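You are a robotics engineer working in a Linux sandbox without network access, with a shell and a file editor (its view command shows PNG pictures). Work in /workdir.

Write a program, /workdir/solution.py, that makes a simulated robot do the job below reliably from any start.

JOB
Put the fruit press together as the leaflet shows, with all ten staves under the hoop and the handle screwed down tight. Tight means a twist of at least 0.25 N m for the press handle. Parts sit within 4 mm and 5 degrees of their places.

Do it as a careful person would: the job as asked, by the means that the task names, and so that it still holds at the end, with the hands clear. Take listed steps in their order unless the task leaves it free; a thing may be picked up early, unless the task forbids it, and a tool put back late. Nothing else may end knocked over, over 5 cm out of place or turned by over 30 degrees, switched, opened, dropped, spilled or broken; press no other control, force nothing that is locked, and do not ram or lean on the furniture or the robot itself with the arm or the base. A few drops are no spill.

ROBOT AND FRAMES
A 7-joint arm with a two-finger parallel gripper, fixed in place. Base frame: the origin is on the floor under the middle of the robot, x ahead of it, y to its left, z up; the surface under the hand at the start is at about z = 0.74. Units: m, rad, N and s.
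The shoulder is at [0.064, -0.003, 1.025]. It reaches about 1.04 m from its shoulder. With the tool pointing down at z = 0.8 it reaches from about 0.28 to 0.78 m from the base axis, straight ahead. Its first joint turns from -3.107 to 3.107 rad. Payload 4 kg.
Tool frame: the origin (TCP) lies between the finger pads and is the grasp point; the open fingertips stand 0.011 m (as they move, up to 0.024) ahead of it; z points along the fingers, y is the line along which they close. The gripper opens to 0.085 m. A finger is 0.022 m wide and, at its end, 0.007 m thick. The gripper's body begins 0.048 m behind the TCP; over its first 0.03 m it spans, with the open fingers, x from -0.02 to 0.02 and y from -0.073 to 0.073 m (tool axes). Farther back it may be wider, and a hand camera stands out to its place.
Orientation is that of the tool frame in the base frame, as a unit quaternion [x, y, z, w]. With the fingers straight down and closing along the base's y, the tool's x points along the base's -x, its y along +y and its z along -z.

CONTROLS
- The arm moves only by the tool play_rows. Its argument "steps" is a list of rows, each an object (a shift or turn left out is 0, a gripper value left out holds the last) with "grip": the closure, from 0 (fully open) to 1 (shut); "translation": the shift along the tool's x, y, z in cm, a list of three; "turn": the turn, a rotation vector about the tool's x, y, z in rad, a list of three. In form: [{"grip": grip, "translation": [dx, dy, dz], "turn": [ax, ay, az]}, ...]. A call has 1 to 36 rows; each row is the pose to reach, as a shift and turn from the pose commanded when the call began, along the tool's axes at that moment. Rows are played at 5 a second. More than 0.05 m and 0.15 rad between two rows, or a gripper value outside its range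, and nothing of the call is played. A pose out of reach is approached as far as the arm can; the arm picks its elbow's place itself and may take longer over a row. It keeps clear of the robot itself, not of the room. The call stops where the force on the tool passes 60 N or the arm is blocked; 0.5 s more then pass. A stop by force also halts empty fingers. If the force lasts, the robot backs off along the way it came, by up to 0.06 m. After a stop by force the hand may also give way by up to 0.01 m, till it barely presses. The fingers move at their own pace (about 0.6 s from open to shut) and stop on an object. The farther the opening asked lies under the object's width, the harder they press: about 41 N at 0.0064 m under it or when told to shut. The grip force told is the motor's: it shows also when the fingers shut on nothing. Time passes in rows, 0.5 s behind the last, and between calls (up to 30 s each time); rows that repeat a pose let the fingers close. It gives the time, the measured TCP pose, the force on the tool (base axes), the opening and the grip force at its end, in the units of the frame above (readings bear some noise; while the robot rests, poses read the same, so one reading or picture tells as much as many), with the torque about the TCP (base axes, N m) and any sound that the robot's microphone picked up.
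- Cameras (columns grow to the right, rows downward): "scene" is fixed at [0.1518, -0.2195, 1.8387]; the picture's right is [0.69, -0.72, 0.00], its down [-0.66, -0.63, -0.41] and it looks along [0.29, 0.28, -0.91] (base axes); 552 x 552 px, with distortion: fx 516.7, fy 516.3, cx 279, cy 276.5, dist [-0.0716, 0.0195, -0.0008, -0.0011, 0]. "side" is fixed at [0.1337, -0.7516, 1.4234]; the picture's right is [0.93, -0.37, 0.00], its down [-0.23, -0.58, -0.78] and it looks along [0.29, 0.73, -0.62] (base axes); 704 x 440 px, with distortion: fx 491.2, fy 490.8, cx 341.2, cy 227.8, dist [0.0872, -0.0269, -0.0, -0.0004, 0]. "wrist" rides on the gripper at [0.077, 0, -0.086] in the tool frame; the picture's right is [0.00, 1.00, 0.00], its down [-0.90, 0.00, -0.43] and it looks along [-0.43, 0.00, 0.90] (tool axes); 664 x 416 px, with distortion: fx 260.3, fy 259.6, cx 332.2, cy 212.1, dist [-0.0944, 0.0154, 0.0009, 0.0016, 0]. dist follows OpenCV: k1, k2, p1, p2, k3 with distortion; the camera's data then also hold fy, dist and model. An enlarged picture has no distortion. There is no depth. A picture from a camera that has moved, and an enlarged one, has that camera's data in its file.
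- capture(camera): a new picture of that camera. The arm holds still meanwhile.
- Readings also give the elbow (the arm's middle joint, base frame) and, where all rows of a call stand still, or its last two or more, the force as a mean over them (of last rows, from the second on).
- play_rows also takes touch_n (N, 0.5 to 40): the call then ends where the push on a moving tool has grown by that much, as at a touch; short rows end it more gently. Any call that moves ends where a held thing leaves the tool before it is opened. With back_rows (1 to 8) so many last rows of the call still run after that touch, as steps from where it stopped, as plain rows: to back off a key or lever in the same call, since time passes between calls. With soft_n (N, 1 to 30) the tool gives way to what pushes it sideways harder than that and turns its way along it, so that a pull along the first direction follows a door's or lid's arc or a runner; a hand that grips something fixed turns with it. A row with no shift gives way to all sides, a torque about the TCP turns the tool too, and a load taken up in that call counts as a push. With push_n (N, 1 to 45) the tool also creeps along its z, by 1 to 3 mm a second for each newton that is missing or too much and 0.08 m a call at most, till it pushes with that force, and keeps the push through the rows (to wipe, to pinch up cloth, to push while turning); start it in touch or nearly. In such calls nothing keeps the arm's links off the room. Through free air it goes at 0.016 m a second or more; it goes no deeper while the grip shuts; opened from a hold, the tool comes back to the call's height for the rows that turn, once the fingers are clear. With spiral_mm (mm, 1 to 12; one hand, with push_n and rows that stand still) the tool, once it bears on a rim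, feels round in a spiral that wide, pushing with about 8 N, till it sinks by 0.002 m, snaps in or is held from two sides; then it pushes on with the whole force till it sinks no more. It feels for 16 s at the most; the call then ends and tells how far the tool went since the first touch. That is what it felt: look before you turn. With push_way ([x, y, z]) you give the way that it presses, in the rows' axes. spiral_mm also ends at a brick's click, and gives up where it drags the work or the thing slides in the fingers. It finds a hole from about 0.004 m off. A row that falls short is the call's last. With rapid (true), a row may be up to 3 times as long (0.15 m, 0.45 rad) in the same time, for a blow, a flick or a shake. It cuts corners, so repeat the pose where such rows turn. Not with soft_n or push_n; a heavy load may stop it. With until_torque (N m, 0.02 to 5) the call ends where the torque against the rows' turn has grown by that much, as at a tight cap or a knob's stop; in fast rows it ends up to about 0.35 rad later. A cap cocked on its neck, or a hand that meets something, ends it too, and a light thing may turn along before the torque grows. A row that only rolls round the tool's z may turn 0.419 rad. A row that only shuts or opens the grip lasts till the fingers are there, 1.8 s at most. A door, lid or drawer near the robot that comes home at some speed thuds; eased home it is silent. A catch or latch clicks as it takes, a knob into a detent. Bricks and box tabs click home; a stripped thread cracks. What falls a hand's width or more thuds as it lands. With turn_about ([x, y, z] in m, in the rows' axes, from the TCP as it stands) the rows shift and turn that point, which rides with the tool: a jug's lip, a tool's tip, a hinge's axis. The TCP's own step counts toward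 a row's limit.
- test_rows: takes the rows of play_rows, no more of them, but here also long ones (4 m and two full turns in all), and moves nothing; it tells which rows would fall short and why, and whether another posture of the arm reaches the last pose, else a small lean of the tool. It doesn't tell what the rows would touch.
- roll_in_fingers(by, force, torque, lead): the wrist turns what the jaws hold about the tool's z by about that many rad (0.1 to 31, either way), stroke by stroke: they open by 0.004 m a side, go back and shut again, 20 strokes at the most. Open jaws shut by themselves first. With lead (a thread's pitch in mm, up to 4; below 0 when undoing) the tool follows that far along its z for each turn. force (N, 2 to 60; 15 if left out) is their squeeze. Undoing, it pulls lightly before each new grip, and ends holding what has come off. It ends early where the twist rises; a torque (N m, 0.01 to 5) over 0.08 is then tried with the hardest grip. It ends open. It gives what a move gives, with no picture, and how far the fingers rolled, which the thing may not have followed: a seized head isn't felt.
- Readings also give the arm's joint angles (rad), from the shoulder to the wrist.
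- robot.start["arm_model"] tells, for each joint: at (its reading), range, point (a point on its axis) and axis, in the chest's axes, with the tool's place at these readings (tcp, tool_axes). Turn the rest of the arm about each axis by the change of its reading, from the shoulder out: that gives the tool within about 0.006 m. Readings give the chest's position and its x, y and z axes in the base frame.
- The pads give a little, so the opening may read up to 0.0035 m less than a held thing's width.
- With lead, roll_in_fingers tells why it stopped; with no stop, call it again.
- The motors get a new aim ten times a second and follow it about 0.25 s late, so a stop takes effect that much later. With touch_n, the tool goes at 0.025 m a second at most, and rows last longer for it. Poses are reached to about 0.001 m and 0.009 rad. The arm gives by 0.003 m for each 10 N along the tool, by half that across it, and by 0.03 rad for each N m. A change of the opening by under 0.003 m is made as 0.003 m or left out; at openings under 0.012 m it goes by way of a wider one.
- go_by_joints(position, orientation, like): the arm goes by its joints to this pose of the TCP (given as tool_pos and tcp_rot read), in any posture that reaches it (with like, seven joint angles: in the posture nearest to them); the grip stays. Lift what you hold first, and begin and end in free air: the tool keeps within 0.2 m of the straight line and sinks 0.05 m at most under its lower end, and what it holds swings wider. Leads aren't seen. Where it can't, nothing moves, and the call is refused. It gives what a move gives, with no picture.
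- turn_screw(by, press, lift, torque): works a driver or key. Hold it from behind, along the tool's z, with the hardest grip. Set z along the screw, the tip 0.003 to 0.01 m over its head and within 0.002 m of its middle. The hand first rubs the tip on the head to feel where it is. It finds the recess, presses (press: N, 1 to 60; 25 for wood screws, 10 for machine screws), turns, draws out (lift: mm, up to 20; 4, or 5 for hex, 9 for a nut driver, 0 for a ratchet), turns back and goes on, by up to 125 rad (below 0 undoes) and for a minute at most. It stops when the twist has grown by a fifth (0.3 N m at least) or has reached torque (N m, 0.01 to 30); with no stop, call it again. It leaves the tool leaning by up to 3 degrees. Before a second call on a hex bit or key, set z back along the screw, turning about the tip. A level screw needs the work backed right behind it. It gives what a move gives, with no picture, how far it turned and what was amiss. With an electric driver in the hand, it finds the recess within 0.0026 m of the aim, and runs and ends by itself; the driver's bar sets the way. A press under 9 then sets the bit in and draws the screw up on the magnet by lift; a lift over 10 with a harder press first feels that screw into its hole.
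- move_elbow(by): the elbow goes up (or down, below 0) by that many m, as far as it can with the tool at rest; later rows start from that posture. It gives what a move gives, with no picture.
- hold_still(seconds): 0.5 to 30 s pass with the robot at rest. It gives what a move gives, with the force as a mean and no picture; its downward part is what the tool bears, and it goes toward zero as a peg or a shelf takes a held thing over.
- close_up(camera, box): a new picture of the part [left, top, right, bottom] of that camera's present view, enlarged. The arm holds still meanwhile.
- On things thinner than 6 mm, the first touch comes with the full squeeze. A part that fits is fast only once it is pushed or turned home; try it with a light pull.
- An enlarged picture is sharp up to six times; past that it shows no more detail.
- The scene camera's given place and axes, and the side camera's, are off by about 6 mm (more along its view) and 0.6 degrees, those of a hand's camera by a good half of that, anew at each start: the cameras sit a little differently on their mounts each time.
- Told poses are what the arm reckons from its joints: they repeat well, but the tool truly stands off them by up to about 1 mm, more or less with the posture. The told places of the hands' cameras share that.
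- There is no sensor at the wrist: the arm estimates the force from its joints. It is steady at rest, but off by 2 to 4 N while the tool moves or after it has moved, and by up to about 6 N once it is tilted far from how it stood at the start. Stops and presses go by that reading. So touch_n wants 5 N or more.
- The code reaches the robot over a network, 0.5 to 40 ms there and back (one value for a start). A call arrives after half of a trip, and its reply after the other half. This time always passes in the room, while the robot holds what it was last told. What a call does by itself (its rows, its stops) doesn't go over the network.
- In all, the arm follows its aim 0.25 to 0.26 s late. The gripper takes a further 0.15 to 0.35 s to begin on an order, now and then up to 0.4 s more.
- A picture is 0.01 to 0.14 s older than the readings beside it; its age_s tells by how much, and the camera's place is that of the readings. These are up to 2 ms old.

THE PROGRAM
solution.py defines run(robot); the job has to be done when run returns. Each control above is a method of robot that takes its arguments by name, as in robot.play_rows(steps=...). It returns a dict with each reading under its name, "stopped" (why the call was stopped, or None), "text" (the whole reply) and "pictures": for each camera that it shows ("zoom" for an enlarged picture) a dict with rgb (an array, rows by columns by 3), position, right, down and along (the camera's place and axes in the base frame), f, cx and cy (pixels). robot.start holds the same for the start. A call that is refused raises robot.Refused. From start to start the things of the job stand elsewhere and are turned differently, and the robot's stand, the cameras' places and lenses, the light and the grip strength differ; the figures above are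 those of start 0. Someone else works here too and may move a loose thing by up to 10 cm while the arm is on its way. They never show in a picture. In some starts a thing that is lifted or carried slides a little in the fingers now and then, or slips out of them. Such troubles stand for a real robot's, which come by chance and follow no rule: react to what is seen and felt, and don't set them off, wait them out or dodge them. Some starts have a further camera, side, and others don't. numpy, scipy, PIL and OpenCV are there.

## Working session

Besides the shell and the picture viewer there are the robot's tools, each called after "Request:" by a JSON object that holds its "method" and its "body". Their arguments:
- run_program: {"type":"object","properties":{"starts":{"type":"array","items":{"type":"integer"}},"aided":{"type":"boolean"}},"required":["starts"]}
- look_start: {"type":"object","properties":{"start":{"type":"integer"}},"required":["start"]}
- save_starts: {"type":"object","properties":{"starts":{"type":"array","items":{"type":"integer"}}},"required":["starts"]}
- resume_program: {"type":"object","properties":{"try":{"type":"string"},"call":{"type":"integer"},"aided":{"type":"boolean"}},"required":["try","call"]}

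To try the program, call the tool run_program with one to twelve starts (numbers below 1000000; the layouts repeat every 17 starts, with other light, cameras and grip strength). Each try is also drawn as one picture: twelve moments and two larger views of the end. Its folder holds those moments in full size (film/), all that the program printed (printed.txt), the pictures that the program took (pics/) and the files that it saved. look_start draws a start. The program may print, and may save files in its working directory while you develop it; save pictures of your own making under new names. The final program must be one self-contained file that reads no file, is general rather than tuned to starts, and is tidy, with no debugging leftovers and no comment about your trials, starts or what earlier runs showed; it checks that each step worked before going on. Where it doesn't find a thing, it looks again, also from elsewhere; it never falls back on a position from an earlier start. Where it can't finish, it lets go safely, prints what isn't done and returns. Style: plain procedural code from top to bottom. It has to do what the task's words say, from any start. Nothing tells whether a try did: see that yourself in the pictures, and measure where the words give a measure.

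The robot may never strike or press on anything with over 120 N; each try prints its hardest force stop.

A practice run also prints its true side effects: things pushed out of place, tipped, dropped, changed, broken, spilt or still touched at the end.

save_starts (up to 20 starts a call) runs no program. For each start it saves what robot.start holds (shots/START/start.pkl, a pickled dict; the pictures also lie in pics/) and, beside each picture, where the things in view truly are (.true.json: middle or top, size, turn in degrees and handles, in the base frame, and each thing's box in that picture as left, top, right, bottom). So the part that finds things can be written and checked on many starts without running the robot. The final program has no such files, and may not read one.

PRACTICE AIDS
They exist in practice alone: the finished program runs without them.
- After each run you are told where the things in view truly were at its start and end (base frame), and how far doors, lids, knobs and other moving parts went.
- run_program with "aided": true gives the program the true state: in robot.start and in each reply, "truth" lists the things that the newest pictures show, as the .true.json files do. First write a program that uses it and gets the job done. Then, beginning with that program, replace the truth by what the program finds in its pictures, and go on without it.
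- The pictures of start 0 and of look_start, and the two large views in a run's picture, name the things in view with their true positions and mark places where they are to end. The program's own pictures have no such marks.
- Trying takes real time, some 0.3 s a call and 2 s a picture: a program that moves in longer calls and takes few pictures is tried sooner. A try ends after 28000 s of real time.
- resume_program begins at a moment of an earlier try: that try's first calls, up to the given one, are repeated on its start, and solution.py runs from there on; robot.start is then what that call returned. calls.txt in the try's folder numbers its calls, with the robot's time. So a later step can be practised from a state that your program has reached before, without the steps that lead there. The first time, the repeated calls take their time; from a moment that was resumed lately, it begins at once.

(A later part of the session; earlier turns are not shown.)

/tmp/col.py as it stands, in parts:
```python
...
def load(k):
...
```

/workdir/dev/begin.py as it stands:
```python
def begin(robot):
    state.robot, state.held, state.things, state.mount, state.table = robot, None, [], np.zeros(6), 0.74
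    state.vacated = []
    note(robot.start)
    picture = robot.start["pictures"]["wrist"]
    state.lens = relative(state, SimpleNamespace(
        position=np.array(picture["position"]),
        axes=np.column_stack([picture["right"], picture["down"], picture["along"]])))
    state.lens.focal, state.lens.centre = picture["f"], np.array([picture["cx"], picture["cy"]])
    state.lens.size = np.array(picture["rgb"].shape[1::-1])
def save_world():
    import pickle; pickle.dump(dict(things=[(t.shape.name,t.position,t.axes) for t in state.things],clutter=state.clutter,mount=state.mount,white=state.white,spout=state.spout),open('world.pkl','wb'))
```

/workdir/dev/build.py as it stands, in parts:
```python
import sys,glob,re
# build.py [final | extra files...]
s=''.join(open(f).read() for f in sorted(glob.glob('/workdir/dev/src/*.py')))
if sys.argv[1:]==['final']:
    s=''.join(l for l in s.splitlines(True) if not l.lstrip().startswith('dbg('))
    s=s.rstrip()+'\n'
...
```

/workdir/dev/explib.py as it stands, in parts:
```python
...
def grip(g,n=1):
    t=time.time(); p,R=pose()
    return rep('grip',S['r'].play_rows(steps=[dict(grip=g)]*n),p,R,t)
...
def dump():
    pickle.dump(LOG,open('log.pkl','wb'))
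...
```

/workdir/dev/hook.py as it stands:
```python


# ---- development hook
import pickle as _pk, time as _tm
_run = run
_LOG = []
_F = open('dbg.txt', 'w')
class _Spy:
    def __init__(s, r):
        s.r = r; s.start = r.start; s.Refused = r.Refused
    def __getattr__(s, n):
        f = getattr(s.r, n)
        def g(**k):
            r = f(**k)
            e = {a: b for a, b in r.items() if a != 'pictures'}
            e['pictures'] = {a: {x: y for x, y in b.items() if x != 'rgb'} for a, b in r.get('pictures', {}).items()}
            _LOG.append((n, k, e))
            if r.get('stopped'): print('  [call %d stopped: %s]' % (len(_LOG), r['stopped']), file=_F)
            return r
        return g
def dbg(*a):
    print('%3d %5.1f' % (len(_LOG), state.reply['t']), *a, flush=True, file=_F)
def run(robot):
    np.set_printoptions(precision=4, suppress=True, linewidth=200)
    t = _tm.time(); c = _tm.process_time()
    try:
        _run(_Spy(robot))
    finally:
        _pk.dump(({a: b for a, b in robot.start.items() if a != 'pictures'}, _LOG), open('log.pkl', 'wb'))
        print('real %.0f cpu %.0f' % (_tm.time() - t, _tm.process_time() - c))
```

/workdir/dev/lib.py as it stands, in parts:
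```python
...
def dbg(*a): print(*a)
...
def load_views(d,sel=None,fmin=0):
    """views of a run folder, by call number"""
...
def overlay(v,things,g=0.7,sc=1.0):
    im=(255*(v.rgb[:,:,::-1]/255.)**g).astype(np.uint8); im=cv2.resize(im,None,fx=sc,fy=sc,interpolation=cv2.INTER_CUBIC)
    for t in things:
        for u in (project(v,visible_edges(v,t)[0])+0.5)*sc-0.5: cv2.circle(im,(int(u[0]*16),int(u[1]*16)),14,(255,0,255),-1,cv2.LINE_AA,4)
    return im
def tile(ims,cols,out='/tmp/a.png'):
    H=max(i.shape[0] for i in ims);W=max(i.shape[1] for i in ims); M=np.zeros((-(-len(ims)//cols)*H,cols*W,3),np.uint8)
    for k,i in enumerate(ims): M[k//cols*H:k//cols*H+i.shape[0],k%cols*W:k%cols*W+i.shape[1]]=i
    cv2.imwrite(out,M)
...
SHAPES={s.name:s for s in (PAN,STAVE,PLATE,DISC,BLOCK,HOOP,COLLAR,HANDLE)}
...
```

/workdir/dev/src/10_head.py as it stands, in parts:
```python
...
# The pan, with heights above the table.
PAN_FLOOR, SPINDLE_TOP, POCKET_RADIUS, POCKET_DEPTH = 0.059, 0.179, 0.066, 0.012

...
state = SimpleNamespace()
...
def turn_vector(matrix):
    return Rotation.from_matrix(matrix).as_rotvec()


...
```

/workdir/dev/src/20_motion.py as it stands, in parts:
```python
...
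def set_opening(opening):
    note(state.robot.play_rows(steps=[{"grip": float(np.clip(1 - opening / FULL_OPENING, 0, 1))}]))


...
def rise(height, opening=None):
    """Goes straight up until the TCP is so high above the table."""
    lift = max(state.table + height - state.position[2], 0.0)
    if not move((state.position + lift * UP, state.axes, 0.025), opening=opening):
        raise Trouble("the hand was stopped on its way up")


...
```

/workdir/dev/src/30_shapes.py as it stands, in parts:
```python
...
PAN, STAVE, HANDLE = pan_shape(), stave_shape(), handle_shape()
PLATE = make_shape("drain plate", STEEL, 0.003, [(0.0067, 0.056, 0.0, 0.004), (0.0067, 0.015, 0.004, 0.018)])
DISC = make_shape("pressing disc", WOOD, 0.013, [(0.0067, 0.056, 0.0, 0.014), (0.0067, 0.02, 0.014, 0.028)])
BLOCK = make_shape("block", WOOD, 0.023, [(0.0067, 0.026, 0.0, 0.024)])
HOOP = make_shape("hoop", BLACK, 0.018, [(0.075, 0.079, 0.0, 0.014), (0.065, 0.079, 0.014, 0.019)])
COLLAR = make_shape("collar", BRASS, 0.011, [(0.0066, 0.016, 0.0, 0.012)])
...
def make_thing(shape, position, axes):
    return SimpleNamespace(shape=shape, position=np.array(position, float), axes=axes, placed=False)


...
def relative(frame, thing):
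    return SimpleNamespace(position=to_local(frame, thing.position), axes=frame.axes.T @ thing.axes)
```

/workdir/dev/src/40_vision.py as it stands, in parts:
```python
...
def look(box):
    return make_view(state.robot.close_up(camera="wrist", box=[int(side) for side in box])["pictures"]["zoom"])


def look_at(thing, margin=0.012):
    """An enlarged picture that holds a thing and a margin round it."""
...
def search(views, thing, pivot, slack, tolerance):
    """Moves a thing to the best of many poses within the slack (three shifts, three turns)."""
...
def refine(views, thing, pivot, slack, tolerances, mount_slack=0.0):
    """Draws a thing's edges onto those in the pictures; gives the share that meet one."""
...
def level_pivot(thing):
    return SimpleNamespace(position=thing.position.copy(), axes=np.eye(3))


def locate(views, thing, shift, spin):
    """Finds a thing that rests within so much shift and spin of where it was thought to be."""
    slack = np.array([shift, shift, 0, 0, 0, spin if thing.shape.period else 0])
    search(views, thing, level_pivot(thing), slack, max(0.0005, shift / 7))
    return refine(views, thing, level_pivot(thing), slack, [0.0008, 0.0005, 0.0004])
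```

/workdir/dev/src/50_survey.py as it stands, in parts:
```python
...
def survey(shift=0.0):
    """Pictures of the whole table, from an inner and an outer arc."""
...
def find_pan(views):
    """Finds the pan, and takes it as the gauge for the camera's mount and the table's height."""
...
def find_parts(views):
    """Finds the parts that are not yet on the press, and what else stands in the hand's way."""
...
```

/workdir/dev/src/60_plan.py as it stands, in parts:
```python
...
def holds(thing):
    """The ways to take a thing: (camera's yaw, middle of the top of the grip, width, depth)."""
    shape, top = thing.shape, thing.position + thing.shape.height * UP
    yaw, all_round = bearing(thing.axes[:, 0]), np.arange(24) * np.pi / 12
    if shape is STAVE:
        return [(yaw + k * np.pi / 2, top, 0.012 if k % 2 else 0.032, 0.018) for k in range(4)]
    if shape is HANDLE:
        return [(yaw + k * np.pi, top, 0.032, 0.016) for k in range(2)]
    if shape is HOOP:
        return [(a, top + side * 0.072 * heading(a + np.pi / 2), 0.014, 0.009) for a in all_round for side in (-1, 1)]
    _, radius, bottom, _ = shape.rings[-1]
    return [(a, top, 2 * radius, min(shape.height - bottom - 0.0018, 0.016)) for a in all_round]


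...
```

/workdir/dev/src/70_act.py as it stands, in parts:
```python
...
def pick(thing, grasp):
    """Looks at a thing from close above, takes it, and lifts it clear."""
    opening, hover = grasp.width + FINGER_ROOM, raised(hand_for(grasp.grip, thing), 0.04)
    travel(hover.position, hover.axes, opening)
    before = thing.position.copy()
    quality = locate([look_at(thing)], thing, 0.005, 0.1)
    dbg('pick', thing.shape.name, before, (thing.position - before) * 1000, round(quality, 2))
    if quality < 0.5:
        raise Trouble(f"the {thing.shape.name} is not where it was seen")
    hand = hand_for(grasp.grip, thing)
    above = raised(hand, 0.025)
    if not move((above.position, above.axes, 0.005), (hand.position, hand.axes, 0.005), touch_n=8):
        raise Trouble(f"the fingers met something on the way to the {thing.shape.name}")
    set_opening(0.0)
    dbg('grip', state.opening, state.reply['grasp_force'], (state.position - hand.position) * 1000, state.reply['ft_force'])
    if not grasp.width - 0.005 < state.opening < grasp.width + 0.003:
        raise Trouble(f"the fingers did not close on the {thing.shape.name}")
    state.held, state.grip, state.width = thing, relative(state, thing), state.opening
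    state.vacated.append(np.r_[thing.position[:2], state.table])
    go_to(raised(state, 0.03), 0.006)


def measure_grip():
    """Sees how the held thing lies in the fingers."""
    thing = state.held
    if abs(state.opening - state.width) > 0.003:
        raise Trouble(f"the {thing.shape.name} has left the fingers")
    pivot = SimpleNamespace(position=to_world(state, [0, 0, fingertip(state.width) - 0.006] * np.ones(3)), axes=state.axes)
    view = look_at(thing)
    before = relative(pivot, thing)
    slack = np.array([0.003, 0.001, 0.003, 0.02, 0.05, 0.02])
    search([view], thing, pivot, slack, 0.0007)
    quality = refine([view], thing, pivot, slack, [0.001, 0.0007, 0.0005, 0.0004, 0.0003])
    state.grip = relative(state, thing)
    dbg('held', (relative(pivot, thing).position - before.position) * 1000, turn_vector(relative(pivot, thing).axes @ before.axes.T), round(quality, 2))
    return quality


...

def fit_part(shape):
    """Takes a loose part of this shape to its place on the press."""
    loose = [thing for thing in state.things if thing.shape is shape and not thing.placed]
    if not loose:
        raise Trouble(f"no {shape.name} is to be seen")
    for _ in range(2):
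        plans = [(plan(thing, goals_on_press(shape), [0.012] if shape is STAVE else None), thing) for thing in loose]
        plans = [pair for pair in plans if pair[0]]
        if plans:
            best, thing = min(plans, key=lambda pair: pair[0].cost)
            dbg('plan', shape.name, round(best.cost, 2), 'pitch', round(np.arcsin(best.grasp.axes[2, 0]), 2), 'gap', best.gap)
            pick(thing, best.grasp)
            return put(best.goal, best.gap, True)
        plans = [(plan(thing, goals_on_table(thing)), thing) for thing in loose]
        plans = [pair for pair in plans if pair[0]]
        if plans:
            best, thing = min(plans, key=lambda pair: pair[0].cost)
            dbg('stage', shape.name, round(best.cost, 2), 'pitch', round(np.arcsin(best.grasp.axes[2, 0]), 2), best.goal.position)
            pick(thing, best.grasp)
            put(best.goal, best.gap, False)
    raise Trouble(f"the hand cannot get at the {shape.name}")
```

```bash
cd /workdir/dev; sed -i 's/0.059, 0.179, 0.066, 0.012/0.059, 0.179, 0.066, 0.0165/' src/10_head.py; sed -i 's/0.012 if k % 2 else 0.032, 0.018)/0.012 if k % 2 else 0.032, 0.016)/' src/60_plan.py
python3 - <<'E'
s=open('src/70_act.py').read()
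a=s.index("    view = look_at(thing)\n    seen = make_thing"); b=s.index("def fit_part")
s=s[:a]+'''    view, slack = look_at(thing), np.array([0.002, 0.002, 0.003, 0.02, 0.02, 0.02])
    search([view], thing, level_pivot(thing), slack, 0.0007)
    quality = refine([view], thing, level_pivot(thing), slack, [0.001, 0.0007, 0.0005, 0.0004])
    dbg('after', (thing.position - goal.position) * 1000, turn_vector(thing.axes @ goal.axes.T), round(quality, 2))
    thing.position, thing.axes = goal.position, goal.axes


'''+s[b:]
s=s.replace("    dbg('held',","    dbg('held', thing.shape.name, state.grip.position, turn_vector(state.grip.axes), 'd',")
s=s.replace("dbg('held', thing.shape.name, state.grip.position, turn_vector(state.grip.axes), 'd',","dbg('held',")
s=s.replace("    before = relative(pivot, thing)\n","    before = relative(pivot, thing)\n    dbg_state('held', thing)\n")
s=s.replace("    before = thing.position.copy()\n    quality = locate([look_at(thing)], thing, 0.005, 0.1)","    before, view = thing.position.copy(), look_at(thing)\n    dbg_state('pick', thing)\n    quality = locate([view], thing, 0.005, 0.1)")
s=s.replace("    search([view], thing, level_pivot(thing), slack, 0.0007)","    dbg_state('after', thing)\n    search([view], thing, level_pivot(thing), slack, 0.0007)")
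open('src/70_act.py','w').write(s)
s=open('hook.py').read()
s=s.replace("def run(robot):","""_ST = []
def dbg_state(tag, thing):
    _ST.append(dict(tag=tag, call=len(_LOG), things=[(t.shape.name, t.position.copy(), t.axes.copy(), t.placed) for t in state.things], index=[t is thing for t in state.things].index(True), mount=state.mount.copy(), white=state.white, clutter=None))
    _pk.dump(_ST, open('states.pkl', 'wb'))
def run(robot):""")
open('hook.py','w').write(s)
s=open('build.py').read()
s=s.replace("startswith('dbg(')","startswith(('dbg(','dbg_state('))")
open('build.py','w').write(s)
s=open('lib.py').read()
s+='''def dbg_state(*a): pass
def load_state(d,e):
    state.mount=e['mount']; state.white=e['white']; state.things=[make_thing(SHAPES[n],p,a) for n,p,a,_ in e['things']]
    for t,x in zip(state.things,e['things']): t.placed=x[3]
    state.pan=state.things[0]; state.table=state.pan.position[2]
    return load_views(d,[e['call']])[e['call']],state.things[e['index']]
'''
open('lib.py','w').write(s)
E
cat > e6.py <<'E'
def run(robot):
    begin(robot)
    views=survey()
    find_pan(views)
    find_parts(views)
    save_world()
    n=0
    for shape in [PLATE,DISC,BLOCK,BLOCK]+[STAVE]*10+[HOOP,COLLAR]:
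        while True:
            try:
                fit_part(shape); break
            except Trouble as t:
                print('TROUBLE',len(_LOG),t,state.reply['stopped'],state.opening); dbg('TROUBLE',t,state.reply['text']); n+=1
                look([0,0,664,416])
                if state.held and abs(state.opening-state.width)<0.003: return
                state.held=None
                set_opening(max(state.opening,0.03)); rise(0.3)
                find_parts(survey())
                if n>2: return
    save_world()
E
python3 build.py begin.py e6.py
```

```text
991 lines
```

Request:
{"method": "run_program", "body": {"starts": [0,13,24,25,26,27]}}

```text
start 0: the program ran to its end; ended at 500 s after 308 calls; force stops 0; side effects: none; picture: runs/011_start0/film.png
truly, at the start (base frame, m): oak stave middle [0.476, 0.119, 0.787], turned -102.0 degrees; oak stave middle [0.594, 0.093, 0.787], turned 155.0 degrees; oak stave middle [0.658, 0.478, 0.787], turned -50.0 degrees; oak stave middle [0.498, 0.077, 0.787], turned 139.0 degrees; oak stave middle [0.321, 0.097, 0.787], turned -152.0 degrees; oak stave middle [0.343, -0.013, 0.787], turned -26.0 degrees; oak stave middle [0.423, 0.108, 0.787], turned -145.0 degrees; oak stave middle [0.678, 0.128, 0.787], turned 52.0 degrees; oak stave middle [0.356, 0.048, 0.787], turned 109.0 degrees; oak stave middle [0.403, 0.221, 0.787], turned 113.0 degrees; drain plate middle [0.462, -0.344, 0.749], turned 169.0 degrees; pressing disc middle [0.691, -0.235, 0.754], turned -68.0 degrees; pressure block middle [0.27, 0.364, 0.752], turned 20.0 degrees; pressure block middle [0.683, 0.224, 0.752], turned 164.0 degrees; basket hoop middle [0.756, -0.049, 0.749], turned 9.0 degrees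; thrust collar middle [0.318, -0.085, 0.746], turned -91.0 degrees
truly, at the end (base frame, m): oak stave middle [0.561, 0.003, 0.83], turned -126.0 degrees; oak stave middle [0.484, 0.003, 0.83], turned 126.0 degrees; oak stave middle [0.561, -0.103, 0.83], turned -54.0 degrees; oak stave middle [0.443, 0.089, 0.746], turned 59.0 degrees; oak stave middle [0.459, -0.07, 0.83], turned -162.0 degrees; oak stave middle [0.46, -0.029, 0.83], turned -18.0 degrees; oak stave middle [0.437, 0.088, 0.758], turned 31.0 degrees; oak stave middle [0.483, -0.104, 0.83], turned 54.0 degrees; oak stave middle [0.522, -0.116, 0.83], turned 90.0 degrees; oak stave middle [0.522, 0.016, 0.83], turned 90.0 degrees; drain plate middle [0.522, -0.05, 0.808], turned 168.0 degrees; pressing disc middle [0.521, -0.049, 0.831], turned -65.0 degrees; pressure block middle [0.522, -0.049, 0.881], turned -40.0 degrees; pressure block middle [0.523, -0.05, 0.857], turned 128.0 degrees; basket hoop middle [0.756, -0.049, 0.749], turned 9.0 degrees; thrust collar middle [0.318, -0.085, 0.746], turned -91.0 degrees
TROUBLE 56 the pressing disc is not where it was seen None 0.0517
TROUBLE 238 the arm was stopped on its way stopped in row 12: the held thing left the tool; the commanded pose is now the measured one 0.0
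TROUBLE 281 no stave is to be seen None 0.0209
real 1310 cpu 75

start 13: the program ran to its end; ended at 432 s after 234 calls; force stops 0; side effects: fruit stave9 is still touched; picture: runs/011_start13/film.png
truly, at the start (base frame, m): oak stave middle [0.76, -0.088, 0.787], turned 135.0 degrees; oak stave middle [0.352, 0.22, 0.787], turned -153.0 degrees; oak stave middle [0.561, -0.124, 0.787], turned -9.0 degrees; oak stave middle [0.717, 0.287, 0.787], turned 158.0 degrees; oak stave middle [0.724, 0.021, 0.787], turned -18.0 degrees; oak stave middle [0.671, 0.096, 0.787], turned -88.0 degrees; oak stave middle [0.588, 0.251, 0.787], turned -98.0 degrees; oak stave middle [0.31, -0.083, 0.787], turned 6.0 degrees; oak stave middle [0.782, 0.097, 0.787], turned -152.0 degrees; oak stave middle [0.766, -0.135, 0.787], turned -111.0 degrees; drain plate middle [0.384, -0.515, 0.749], turned -53.0 degrees; pressing disc middle [0.728, -0.552, 0.754], turned -5.0 degrees; pressure block middle [0.457, 0.087, 0.752], turned -162.0 degrees; pressure block middle [0.617, 0.356, 0.752], turned 124.0 degrees; basket hoop middle [0.896, -0.343, 0.749], turned 146.0 degrees; thrust collar middle [0.362, -0.279, 0.746], turned 14.0 degrees
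truly, at the end (base frame, m): oak stave middle [0.611, -0.353, 0.83], turned 126.0 degrees; oak stave middle [0.631, -0.27, 0.817], turned -136.0 degrees; oak stave middle [0.509, -0.28, 0.83], turned -19.0 degrees; oak stave middle [0.572, -0.366, 0.83], turned 89.0 degrees; oak stave middle [0.534, -0.247, 0.83], turned -54.0 degrees; oak stave middle [0.533, -0.353, 0.83], turned -126.0 degrees; oak stave middle [0.572, -0.234, 0.83], turned -90.0 degrees; oak stave middle [0.509, -0.321, 0.83], turned 18.0 degrees; oak stave middle [0.782, 0.097, 0.787], turned -152.0 degrees; oak stave middle [0.632, -0.281, 0.881], turned -161.0 degrees; drain plate middle [0.573, -0.3, 0.808], turned -38.0 degrees; pressing disc middle [0.571, -0.3, 0.831], turned -6.0 degrees; pressure block middle [0.572, -0.3, 0.857], turned 155.0 degrees; pressure block middle [0.572, -0.3, 0.881], turned 65.0 degrees; basket hoop middle [0.896, -0.343, 0.749], turned 146.0 degrees; thrust collar middle [0.362, -0.279, 0.746], turned 14.0 degrees
TROUBLE 233 the stave met something on its way down stopped in row 13: the force on the tool changed by as much as was asked; the commanded pose now lies on the row's line, as far along as the tool got 0.012
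real 1180 cpu 41

start 24: the program ran to its end; ended at 591 s after 312 calls; force stops 0; side effects: none; picture: runs/011_start24/film.png
truly, at the start (base frame, m): oak stave middle [0.429, -0.143, 0.787], turned 9.0 degrees; oak stave middle [0.601, 0.03, 0.787], turned -130.0 degrees; oak stave middle [0.785, 0.101, 0.787], turned -164.0 degrees; oak stave middle [0.423, 0.373, 0.787], turned -180.0 degrees; oak stave middle [0.547, 0.086, 0.787], turned -19.0 degrees; oak stave middle [0.725, 0.036, 0.787], turned 120.0 degrees; oak stave middle [0.736, 0.105, 0.787], turned 7.0 degrees; oak stave middle [0.774, 0.188, 0.787], turned -175.0 degrees; oak stave middle [0.775, 0.27, 0.787], turned -49.0 degrees; oak stave middle [0.467, 0.159, 0.787], turned -95.0 degrees; drain plate middle [0.34, -0.294, 0.749], turned 176.0 degrees; pressing disc middle [0.607, -0.422, 0.754], turned 128.0 degrees; pressure block middle [0.404, 0.489, 0.752], turned 78.0 degrees; pressure block middle [0.684, 0.509, 0.752], turned -138.0 degrees; basket hoop middle [0.85, -0.203, 0.749], turned -171.0 degrees; thrust collar middle [0.494, -0.246, 0.746], turned 87.0 degrees
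truly, at the end (base frame, m): oak stave middle [0.534, -0.152, 0.831], turned 54.0 degrees; oak stave middle [0.611, -0.046, 0.83], turned -126.0 degrees; oak stave middle [0.611, -0.154, 0.83], turned 126.0 degrees; oak stave middle [0.507, -0.061, 0.839], turned 162.0 degrees; oak stave middle [0.511, -0.119, 0.831], turned 18.0 degrees; oak stave middle [0.534, -0.048, 0.831], turned 126.0 degrees; oak stave middle [0.635, -0.08, 0.83], turned 18.0 degrees; oak stave middle [0.635, -0.12, 0.83], turned 162.0 degrees; oak stave middle [0.572, -0.164, 0.831], turned -90.0 degrees; oak stave middle [0.572, -0.035, 0.831], turned -90.0 degrees; drain plate middle [0.572, -0.1, 0.808], turned 176.0 degrees; pressing disc middle [0.571, -0.1, 0.831], turned 142.0 degrees; pressure block middle [0.572, -0.1, 0.857], turned 34.0 degrees; pressure block middle [0.572, -0.1, 0.881], turned 175.0 degrees; basket hoop middle [0.577, -0.099, 0.873], turned 162.0 degrees; thrust collar middle [0.573, -0.101, 0.899], turned 161.0 degrees
real 1823 cpu 45

start 25: the program ran to its end; ended at 197 s after 135 calls; force stops 0; side effects: none; picture: runs/011_start25/film.png
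truly, at the start (base frame, m): oak stave middle [0.519, 0.218, 0.787], turned -90.0 degrees; oak stave middle [0.67, 0.376, 0.787], turned -20.0 degrees; oak stave middle [0.636, 0.187, 0.787], turned 23.0 degrees; oak stave middle [0.516, 0.505, 0.787], turned 16.0 degrees; oak stave middle [0.476, 0.134, 0.787], turned 35.0 degrees; oak stave middle [0.587, 0.136, 0.787], turned -8.0 degrees; oak stave middle [0.279, 0.096, 0.787], turned 78.0 degrees; oak stave middle [0.376, 0.231, 0.787], turned -148.0 degrees; oak stave middle [0.726, 0.323, 0.787], turned -88.0 degrees; oak stave middle [0.635, 0.415, 0.787], turned 10.0 degrees; drain plate middle [0.493, -0.289, 0.749], turned -84.0 degrees; pressing disc middle [0.75, -0.214, 0.754], turned -90.0 degrees; pressure block middle [0.4, 0.514, 0.752], turned -49.0 degrees; pressure block middle [0.725, 0.575, 0.752], turned 18.0 degrees; basket hoop middle [0.776, -0.021, 0.749], turned 153.0 degrees; thrust collar middle [0.726, -0.344, 0.746], turned -118.0 degrees
truly, at the end (base frame, m): oak stave middle [0.519, 0.218, 0.787], turned -90.0 degrees; oak stave middle [0.67, 0.376, 0.787], turned -20.0 degrees; oak stave middle [0.636, 0.187, 0.787], turned 23.0 degrees; oak stave middle [0.516, 0.505, 0.787], turned 16.0 degrees; oak stave middle [0.476, 0.134, 0.787], turned 35.0 degrees; oak stave middle [0.587, 0.136, 0.787], turned -8.0 degrees; oak stave middle [0.279, 0.096, 0.787], turned 78.0 degrees; oak stave middle [0.376, 0.231, 0.787], turned -148.0 degrees; oak stave middle [0.726, 0.323, 0.787], turned -88.0 degrees; oak stave middle [0.635, 0.415, 0.787], turned 10.0 degrees; drain plate middle [0.522, 0.0, 0.808], turned -69.0 degrees; pressing disc middle [0.75, -0.214, 0.754], turned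 -90.0 degrees; pressure block middle [0.4, 0.514, 0.752], turned -49.0 degrees; pressure block middle [0.725, 0.575, 0.752], turned 18.0 degrees; basket hoop middle [0.776, -0.021, 0.749], turned 153.0 degrees; thrust collar middle [0.726, -0.344, 0.746], turned -118.0 degrees
TROUBLE 54 the hand cannot get at the pressing disc None 0.0392
TROUBLE 81 the hand cannot get at the pressing disc None 0.0852
TROUBLE 108 the hand cannot get at the pressing disc None 0.0852
real 468 cpu 74

start 26: the program ran to its end; ended at 522 s after 297 calls; force stops 0; side effects: none; picture: runs/011_start26/film.png
truly, at the start (base frame, m): oak stave middle [0.587, 0.2, 0.787], turned -4.0 degrees; oak stave middle [0.699, 0.477, 0.787], turned 119.0 degrees; oak stave middle [0.683, 0.245, 0.787], turned 85.0 degrees; oak stave middle [0.525, 0.598, 0.787], turned 114.0 degrees; oak stave middle [0.673, 0.529, 0.787], turned 6.0 degrees; oak stave middle [0.42, 0.566, 0.787], turned 68.0 degrees; oak stave middle [0.705, 0.286, 0.787], turned 23.0 degrees; oak stave middle [0.416, 0.666, 0.787], turned -4.0 degrees; oak stave middle [0.687, 0.184, 0.787], turned -31.0 degrees; oak stave middle [0.632, 0.259, 0.787], turned -124.0 degrees; drain plate middle [0.346, -0.128, 0.749], turned -3.0 degrees; pressing disc middle [0.635, -0.169, 0.754], turned -87.0 degrees; pressure block middle [0.371, 0.273, 0.752], turned 73.0 degrees; pressure block middle [0.35, 0.518, 0.752], turned 14.0 degrees; basket hoop middle [0.766, 0.057, 0.749], turned 174.0 degrees; thrust collar middle [0.499, -0.137, 0.746], turned -77.0 degrees
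truly, at the end (base frame, m): oak stave middle [0.459, 0.07, 0.83], turned -18.0 degrees; oak stave middle [0.56, -0.003, 0.83], turned 126.0 degrees; oak stave middle [0.561, 0.103, 0.83], turned 54.0 degrees; oak stave middle [0.522, -0.014, 0.831], turned 90.0 degrees; oak stave middle [0.585, 0.07, 0.83], turned 18.0 degrees; oak stave middle [0.483, -0.003, 0.83], turned 54.0 degrees; oak stave middle [0.584, 0.029, 0.83], turned -18.0 degrees; oak stave middle [0.46, 0.029, 0.83], turned 18.0 degrees; oak stave middle [0.483, 0.103, 0.83], turned -53.0 degrees; oak stave middle [0.522, 0.116, 0.83], turned -90.0 degrees; drain plate middle [0.521, 0.05, 0.808], turned -2.0 degrees; pressing disc middle [0.521, 0.05, 0.831], turned -74.0 degrees; pressure block middle [0.522, 0.051, 0.857], turned 59.0 degrees; pressure block middle [0.523, 0.05, 0.881], turned -45.0 degrees; basket hoop middle [0.523, 0.05, 0.873], turned 174.0 degrees; thrust collar middle [0.523, 0.05, 0.899], turned -64.0 degrees
real 1481 cpu 41

start 27: the program ran to its end; ended at 564 s after 325 calls; force stops 0; side effects: none; picture: runs/011_start27/film.png
truly, at the start (base frame, m): oak stave middle [0.398, 0.187, 0.787], turned 116.0 degrees; oak stave middle [0.398, 0.058, 0.787], turned -66.0 degrees; oak stave middle [0.404, 0.404, 0.787], turned -118.0 degrees; oak stave middle [0.699, -0.076, 0.787], turned -94.0 degrees; oak stave middle [0.649, 0.056, 0.787], turned 176.0 degrees; oak stave middle [0.793, -0.062, 0.787], turned 18.0 degrees; oak stave middle [0.399, -0.023, 0.787], turned 153.0 degrees; oak stave middle [0.682, 0.249, 0.787], turned -143.0 degrees; oak stave middle [0.6, 0.019, 0.787], turned 33.0 degrees; oak stave middle [0.373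, -0.076, 0.787], turned 9.0 degrees; drain plate middle [0.34, -0.35, 0.749], turned 157.0 degrees; pressing disc middle [0.559, -0.336, 0.754], turned 176.0 degrees; pressure block middle [0.341, 0.356, 0.752], turned 88.0 degrees; pressure block middle [0.694, 0.424, 0.752], turned 101.0 degrees; basket hoop middle [0.792, -0.228, 0.749], turned -88.0 degrees; thrust collar middle [0.523, -0.539, 0.746], turned -128.0 degrees
truly, at the end (base frame, m): oak stave middle [0.483, -0.203, 0.83], turned 54.0 degrees; oak stave middle [0.483, -0.096, 0.83], turned -54.0 degrees; oak stave middle [0.56, -0.097, 0.83], turned -126.0 degrees; oak stave middle [0.522, -0.085, 0.831], turned -90.0 degrees; oak stave middle [0.561, -0.204, 0.83], turned 126.0 degrees; oak stave middle [0.585, -0.17, 0.83], turned -18.0 degrees; oak stave middle [0.459, -0.13, 0.83], turned 162.0 degrees; oak stave middle [0.522, -0.216, 0.831], turned -91.0 degrees; oak stave middle [0.46, -0.171, 0.83], turned 18.0 degrees; oak stave middle [0.585, -0.129, 0.83], turned 18.0 degrees; drain plate middle [0.522, -0.15, 0.808], turned 157.0 degrees; pressing disc middle [0.521, -0.15, 0.831], turned 175.0 degrees; pressure block middle [0.523, -0.15, 0.857], turned 73.0 degrees; pressure block middle [0.523, -0.15, 0.881], turned 57.0 degrees; basket hoop middle [0.522, -0.149, 0.873], turned -118.0 degrees; thrust collar middle [0.523, -0.15, 0.899], turned -104.0 degrees
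TROUBLE 284 the collar is not where it was seen None 0.0432
real 1549 cpu 53
```

```bash
cd /workdir
for k in 0 13 24 26 27; do echo == $k; grep -E 'stopped|TROUBLE|spiral' runs/011_start$k/dbg.txt | cut -c1-250; done; echo; awk '$1>=228 && $1<=240' runs/011_start0/dbg.txt | cut -c1-160; echo;  awk '$1>=215' runs/011_start13/dbg.txt | cut -c1-160 | head -16
```

```text
== 0
 56 104.4 TROUBLE the pressing disc is not where it was seen t: 104.4
  [call 127 stopped: stopped in row 10: the force on the tool changed by as much as was asked; the commanded pose now lies on the row's line, as far along as the tool got]
  [call 128 stopped: stopped in row 1: it sank and bears again, or is held from two sides; the commanded pose is now the measured one]
128 228.5 spiral [-0.8363  0.7504  0.0913] t: 228.5
stopped in row 1: it sank and bears again, or is held from two sides; the commanded pose is now the measured one
  [call 238 stopped: stopped in row 12: the held thing left the tool; the commanded pose is now the measured one]
238 413.4 TROUBLE the arm was stopped on its way t: 413.4
stopped in row 12: the held thing left the tool; the commanded pose is now the measured one
281 474.9 TROUBLE no stave is to be seen t: 474.9
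== 13
  [call 191 stopped: stopped in row 9: the force on the tool changed by as much as was asked; the commanded pose now lies on the row's line, as far along as the tool got]
192 359.0 spiral [-1.3293  0.2318 17.4267] t: 359.0
  [call 233 stopped: stopped in row 13: the force on the tool changed by as much as was asked; the commanded pose now lies on the row's line, as far along as the tool got]
233 432.0 TROUBLE the stave met something on its way down t: 432.0
stopped in row 13: the force on the tool changed by as much as was asked; the commanded pose now lies on the row's line, as far along as the tool got
== 24
  [call 159 stopped: stopped in row 8: the force on the tool changed by as much as was asked; the commanded pose now lies on the row's line, as far along as the tool got]
160 307.1 spiral [ 1.3884 -0.0242 16.0019] t: 307.1
294 562.0 spiral [1.3155 3.6254 6.492 ] t: 562.0
== 26
  [call 234 stopped: stopped in row 9: the force on the tool changed by as much as was asked; the commanded pose now lies on the row's line, as far along as the tool got]
  [call 235 stopped: stopped in row 1: it sank and bears again, or is held from two sides; the commanded pose is now the measured one]
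235 425.4 spiral [ 4.5626 -2.7186 -0.6929] t: 425.4
stopped in row 1: it sank and bears again, or is held from two sides; the commanded pose is now the measured one
== 27
  [call 142 stopped: stopped in row 8: the force on the tool changed by as much as was asked; the commanded pose now lies on the row's line, as far along as the tool got]
  [call 143 stopped: stopped in row 1: it sank and bears again, or is held from two sides; the commanded pose is now the measured one]
143 268.1 spiral [5.4788 3.0271 2.1998] t: 268.1
stopped in row 1: it sank and bears again, or is held from two sides; the commanded pose is now the measured one
  [call 278 stopped: stopped in row 10: the force on the tool changed by as much as was asked; the commanded pose now lies on the row's line, as far along as the tool got]
284 507.8 TROUBLE the collar is not where it was seen t: 507.8

228 395.6 held [ 0.2639 -0.0659 -0.0692] [0.003  0.0013 0.0052] 0.98
228 395.6 over [ 0.4546  0.1692 21.7824] [-0.0006 -0.0016 -0.007 ]
229 398.5 down True [-0.1659  0.2867  2.1821] [0.0026 0.0016 0.0032] [0.2, -0.4, 4.2] 
232 401.5 after [-1.9728  1.9572  2.0519] [0.0171 0.0214 0.0036] 1.0
232 401.5 plan stave 0.21 pitch 0.0 gap 0.0
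234 405.3 pick stave [0.4231 0.1087 0.7401] [-0.6306 -0.4106  0.    ] 0.99
236 408.9 grip 0.0121 40.8 [-0.541   0.3185  0.9038] [0.5, 0.6, 1.4]
238 413.4 TROUBLE the arm was stopped on its way t: 413.4

  [call 191 stopped: stopped in row 9: the force on the tool changed by as much as was asked; the commanded pose now lies on the row's line, as far along as the
tool_pos: [0.6074, -0.245, 0.9013]
tcp_rot: [0.945, -0.326, -0.005, 0.01]
ft_force: [1.5, 1.1, 9.7]
mean force: [1.17, 2.21, 7.87]
ft_torque: [-0.3, -0.33, 0.05]
width: 0.012
grasp_force: 37.8
joint angles: [-0.312, 0.815, 0.215, 1.098, -0.141, 1.251, -0.159]
elbow: [0.351, -0.1001, 1.3119]
joints allow a turn about the tool's z of: [3.316, -3.665]
the tool went since the first touch: [-0.0036, 0.0015, -0.0015]
chest position: [-0.0002, 0.0001, 1.0246]
chest axes: [[1.0, 0.0, 0.0001], [0.0, 1.0, 0.0], [-0.0001, 0.0, 1.0]]
215 398.6 grip 0.012 37.8 [-0.2939 -0.4535 -0.351 ] [-0.6, 2.3, 0.3]
218 404.7 held [ 0.6924  0.2155 -1.2856] [ 0.0004 -0.0014  0.003 ] 0.87
```

```bash
cd /workdir; cat > dev/d.sh <<'E'
#!/bin/bash
# d.sh dir from to
grep -E '^ *[0-9]+ +[0-9.]+ ' /workdir/runs/$1/dbg.txt | awk -v a=$2 -v b=$3 '$1>=a && $1<=b' | tr -s ' ' | cut -c1-150
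E
chmod +x dev/d.sh; for x in "0 120 131" "13 184 195" "24 152 163" "26 227 238" "27 135 146"; do set -- $x; echo == $1; dev/d.sh 011_start$1 $2 $3 | grep -v -E 'plan|grip'; done; echo; for k in 26 27; do grep -h ' down ' runs/011_start$k/dbg.txt | tr -s ' '| cut -d' ' -f5- | sed -n 5,14p; done
```

```text
== 0
123 212.6 held [-2.229 -0.4891 1.4645] [ 0.0053 -0.0225 -0.0197] 0.92
125 213.5 panshift [ 0.006 -0.4319 0. ] 0.78
126 213.5 held [-0.1415 0.3718 -0.006 ] [0.003 0.0003 0.0067] 0.92
126 213.5 over [-0.3421 0.1047 56.51 ] [ 0.0012 0.0029 -0.0087]
127 216.2 down False [-0.3421 0.2047 47.71 ] [ 0.0012 0.0029 -0.0087] [-0.2, -1.1, -1.0] 
128 228.5 spiral [-0.8363 0.7504 0.0913] t: 228.5
131 231.5 after [-0.8896 0.9804 1.065 ] [0.0031 0.0112 0.0044] 0.97
== 13
187 335.5 held [-0.182 0.4994 -2.1593] [ 0.0167 -0.0052 -0.0036] 0.9
189 339.5 panshift [-0.0274 -0.0935 0. ] 0.97
190 339.5 held [ 3.1204 -0.6524 -0.6685] [ 0.004 0.0264 -0.0053] 0.92
190 339.5 over [ 2.7945 -1.2695 21.6345] [-0.0066 -0.0251 0.009 ]
191 341.9 down False [ 0.7137 -0.9011 18.8102] [-0.0068 0.0001 -0.0018] [-0.3, 2.3, 0.2] 
192 359.0 spiral [-1.3293 0.2318 17.4267] t: 359.0
195 362.1 after [ 1.7613 -0.8911 2.2269] [ 0.0116 -0.0019 0.0315] 0.47
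== 24
155 283.5 held [ 1.9482 -0.6554 -1.882 ] [-0.0003 0.0095 -0.0413] 0.72
157 287.6 panshift [0.162 0.078 0. ] 0.9
158 287.6 held [ 2.6563 0.9267 -0.9793] [-0.0188 0.0241 0.0417] 0.97
158 287.6 over [ 1.0298 2.2968 21.8426] [ 0.019 -0.0255 -0.0414]
159 290.0 down False [ 0.3975 -0.1214 18.8077] [-0.0031 0.0029 0.0003] [0.1, 0.4, 0.2] 
160 307.1 spiral [ 1.3884 -0.0242 16.0019] t: 307.1
163 310.0 after [-2.4216 -1.7866 1.0569] [0.0157 0.0092 0.0243] 0.69
== 26
230 401.9 held [3.1983 3.0855 1.091 ] [-0.0192 0.0397 -0.0246] 0.98
232 405.9 panshift [-0.0421 -0.025 0. ] 0.84
233 405.9 held [-0.6625 1.2046 -0.2259] [-0.0123 -0.0034 -0.0068] 1.0
233 405.9 over [ 1.0764 -0.3139 22.0103] [ 0. -0.0112 0.0013]
234 408.3 down False [ 0.9419 -0.3601 17.5118] [-0.0014 -0.0023 0.0014] [0.8, -0.8, -0.1] 
235 425.4 spiral [ 4.5626 -2.7186 -0.6929] t: 425.4
238 428.0 after [ 0.3806 -0.0371 2.1849] [0.0005 0.0003 0.002 ] 1.0
238 428.0 stage stave 0.27 pitch 0.1 [0.3711 0.2737 0.7404]
== 27
138 246.5 held [-0.1071 -0.3494 -1.8997] [ 0.0215 -0.0059 0.017 ] 0.92
140 250.6 panshift [-0.1909 0.4763 0. ] 0.89
141 250.6 held [ 3.0518 1.198 -0.2868] [-0.0052 0.0317 -0.0222] 0.99
141 250.6 over [ 2.9445 0.5969 22.648 ] [ 0.0155 -0.0258 0.0229]
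142 252.9 down False [ 1.0242 -0.6973 18.3039] [-0.0046 -0.0031 -0.0008] [-0.9, 0.9, -0.2] 
143 268.1 spiral [5.4788 3.0271 2.1998] t: 268.1
146 270.8 after [-0.1746 -0.051 1.4111] [ 0.0026 -0.0007 -0.0012] 0.94

[ 0.1538 -0.225 1.2888] [-0.0052 -0.0003 0.0037] [1.9, -0.2, 2.6] 
[ 0.2574 -0.0582 1.2829] [-0.0004 0.0018 -0.002 ] [0.7, 0.2, 2.5] 
[-0.1438 -0.0067 1.8774] [-0.0025 0.0054 -0.0028] [0.4, -0.1, 3.8] 
[ 0.1831 -0.3431 1.6604] [ 0.0008 -0.0057 0.0003] [1.6, 0.3, 2.2] 
[-0.2063 -0.3469 1.7699] [-0.0018 -0.0021 0.0023] [-0.2, -1.4, 3.9] 
[0.3968 0.1954 1.4441] [ 0.0048 -0.002 -0.0019] [0.9, -0.4, 2.7] 
[-0.1128 -0.1851 1.2405] [ 0.0004 -0.0022 -0.0009] [1.4, -1.0, 0.8] 
[ 0.9848 -0.1315 1.2661] [-0.0001 0.0002 -0.0034] [0.5, -0.7, 1.9] 
[ 0.9419 -0.3601 17.5118] [-0.0014 -0.0023 0.0014] [0.8, -0.8, -0.1] 
[0.4234 0.4318 0.316 ] [-0.003 -0.0026 0.0026] [1.5, -0.9, 0.0] 
[-0.4128 -0.3889 1.4935] [-0.0009 0.0006 0.0043] [-0.5, 1.3, 2.6] 
[0.2705 0.4826 2.1251] [ 0.0027 0.0017 -0.0027] [-1.1, 0.4, 3.0] 
[ 1.0242 -0.6973 18.3039] [-0.0046 -0.0031 -0.0008] [-0.9, 0.9, -0.2] 
[ 0.5832 -0.4295 1.4121] [-0.0014 -0.0019 0.004 ] [-1.8, -0.3, 2.5] 
[-0.187 0.0047 1.9079] [-0.001 0.003 -0.0019] [-1.4, 2.0, 3.9] 
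[ 0.5393 -0.2326 2.4718] [-0.0039 0.0018 0.0007] [-1.4, 0.7, 2.8] 
[ 0.5325 -0.0894 2.4831] [-0.0003 0.0012 -0.0008] [0.0, 0.1, 2.5] 
[-0.0775 -0.4384 1.9684] [-0.0078 0.0008 0.0006] [-0.8, 0.0, 0.9] 
[-0.0873 0.3317 2.0118] [-0.0036 -0.0007 0.0049] [-2.0, 1.1, 2.1] 
[0.2477 0.9769 0.6099] [ 0.0047 0.0038 -0.0025] [-0.2, 0.4, -1.3] 
```

```bash
cd /workdir/dev; cat > /tmp/t10.py <<'E'
exec(open('/workdir/dev/lib.py').read())
ims=[]
for k,c in ((13,187),(13,190),(24,155),(24,158),(26,230),(26,233),(27,138),(27,141)):
    d=f'/workdir/runs/011_start{k}'; S=pickle.load(open(d+'/states.pkl','rb'))
    e=[e for e in S if e['call']==c][0]; v,t=load_state(d,e)
    im=overlay(v,[t],0.8); ims.append(im[:,170:494]); print(v.focal,v.grain)
tile(ims,4)
E
python3 /tmp/t10.py
```

```text
662.9 0.11505755
654.7 0.11037058
662.9 0.04370518
648.7 0.051710434
1011.7 0.05613918
1011.7 0.058892302
668.1 0.0632789
660.6 0.07699451
```

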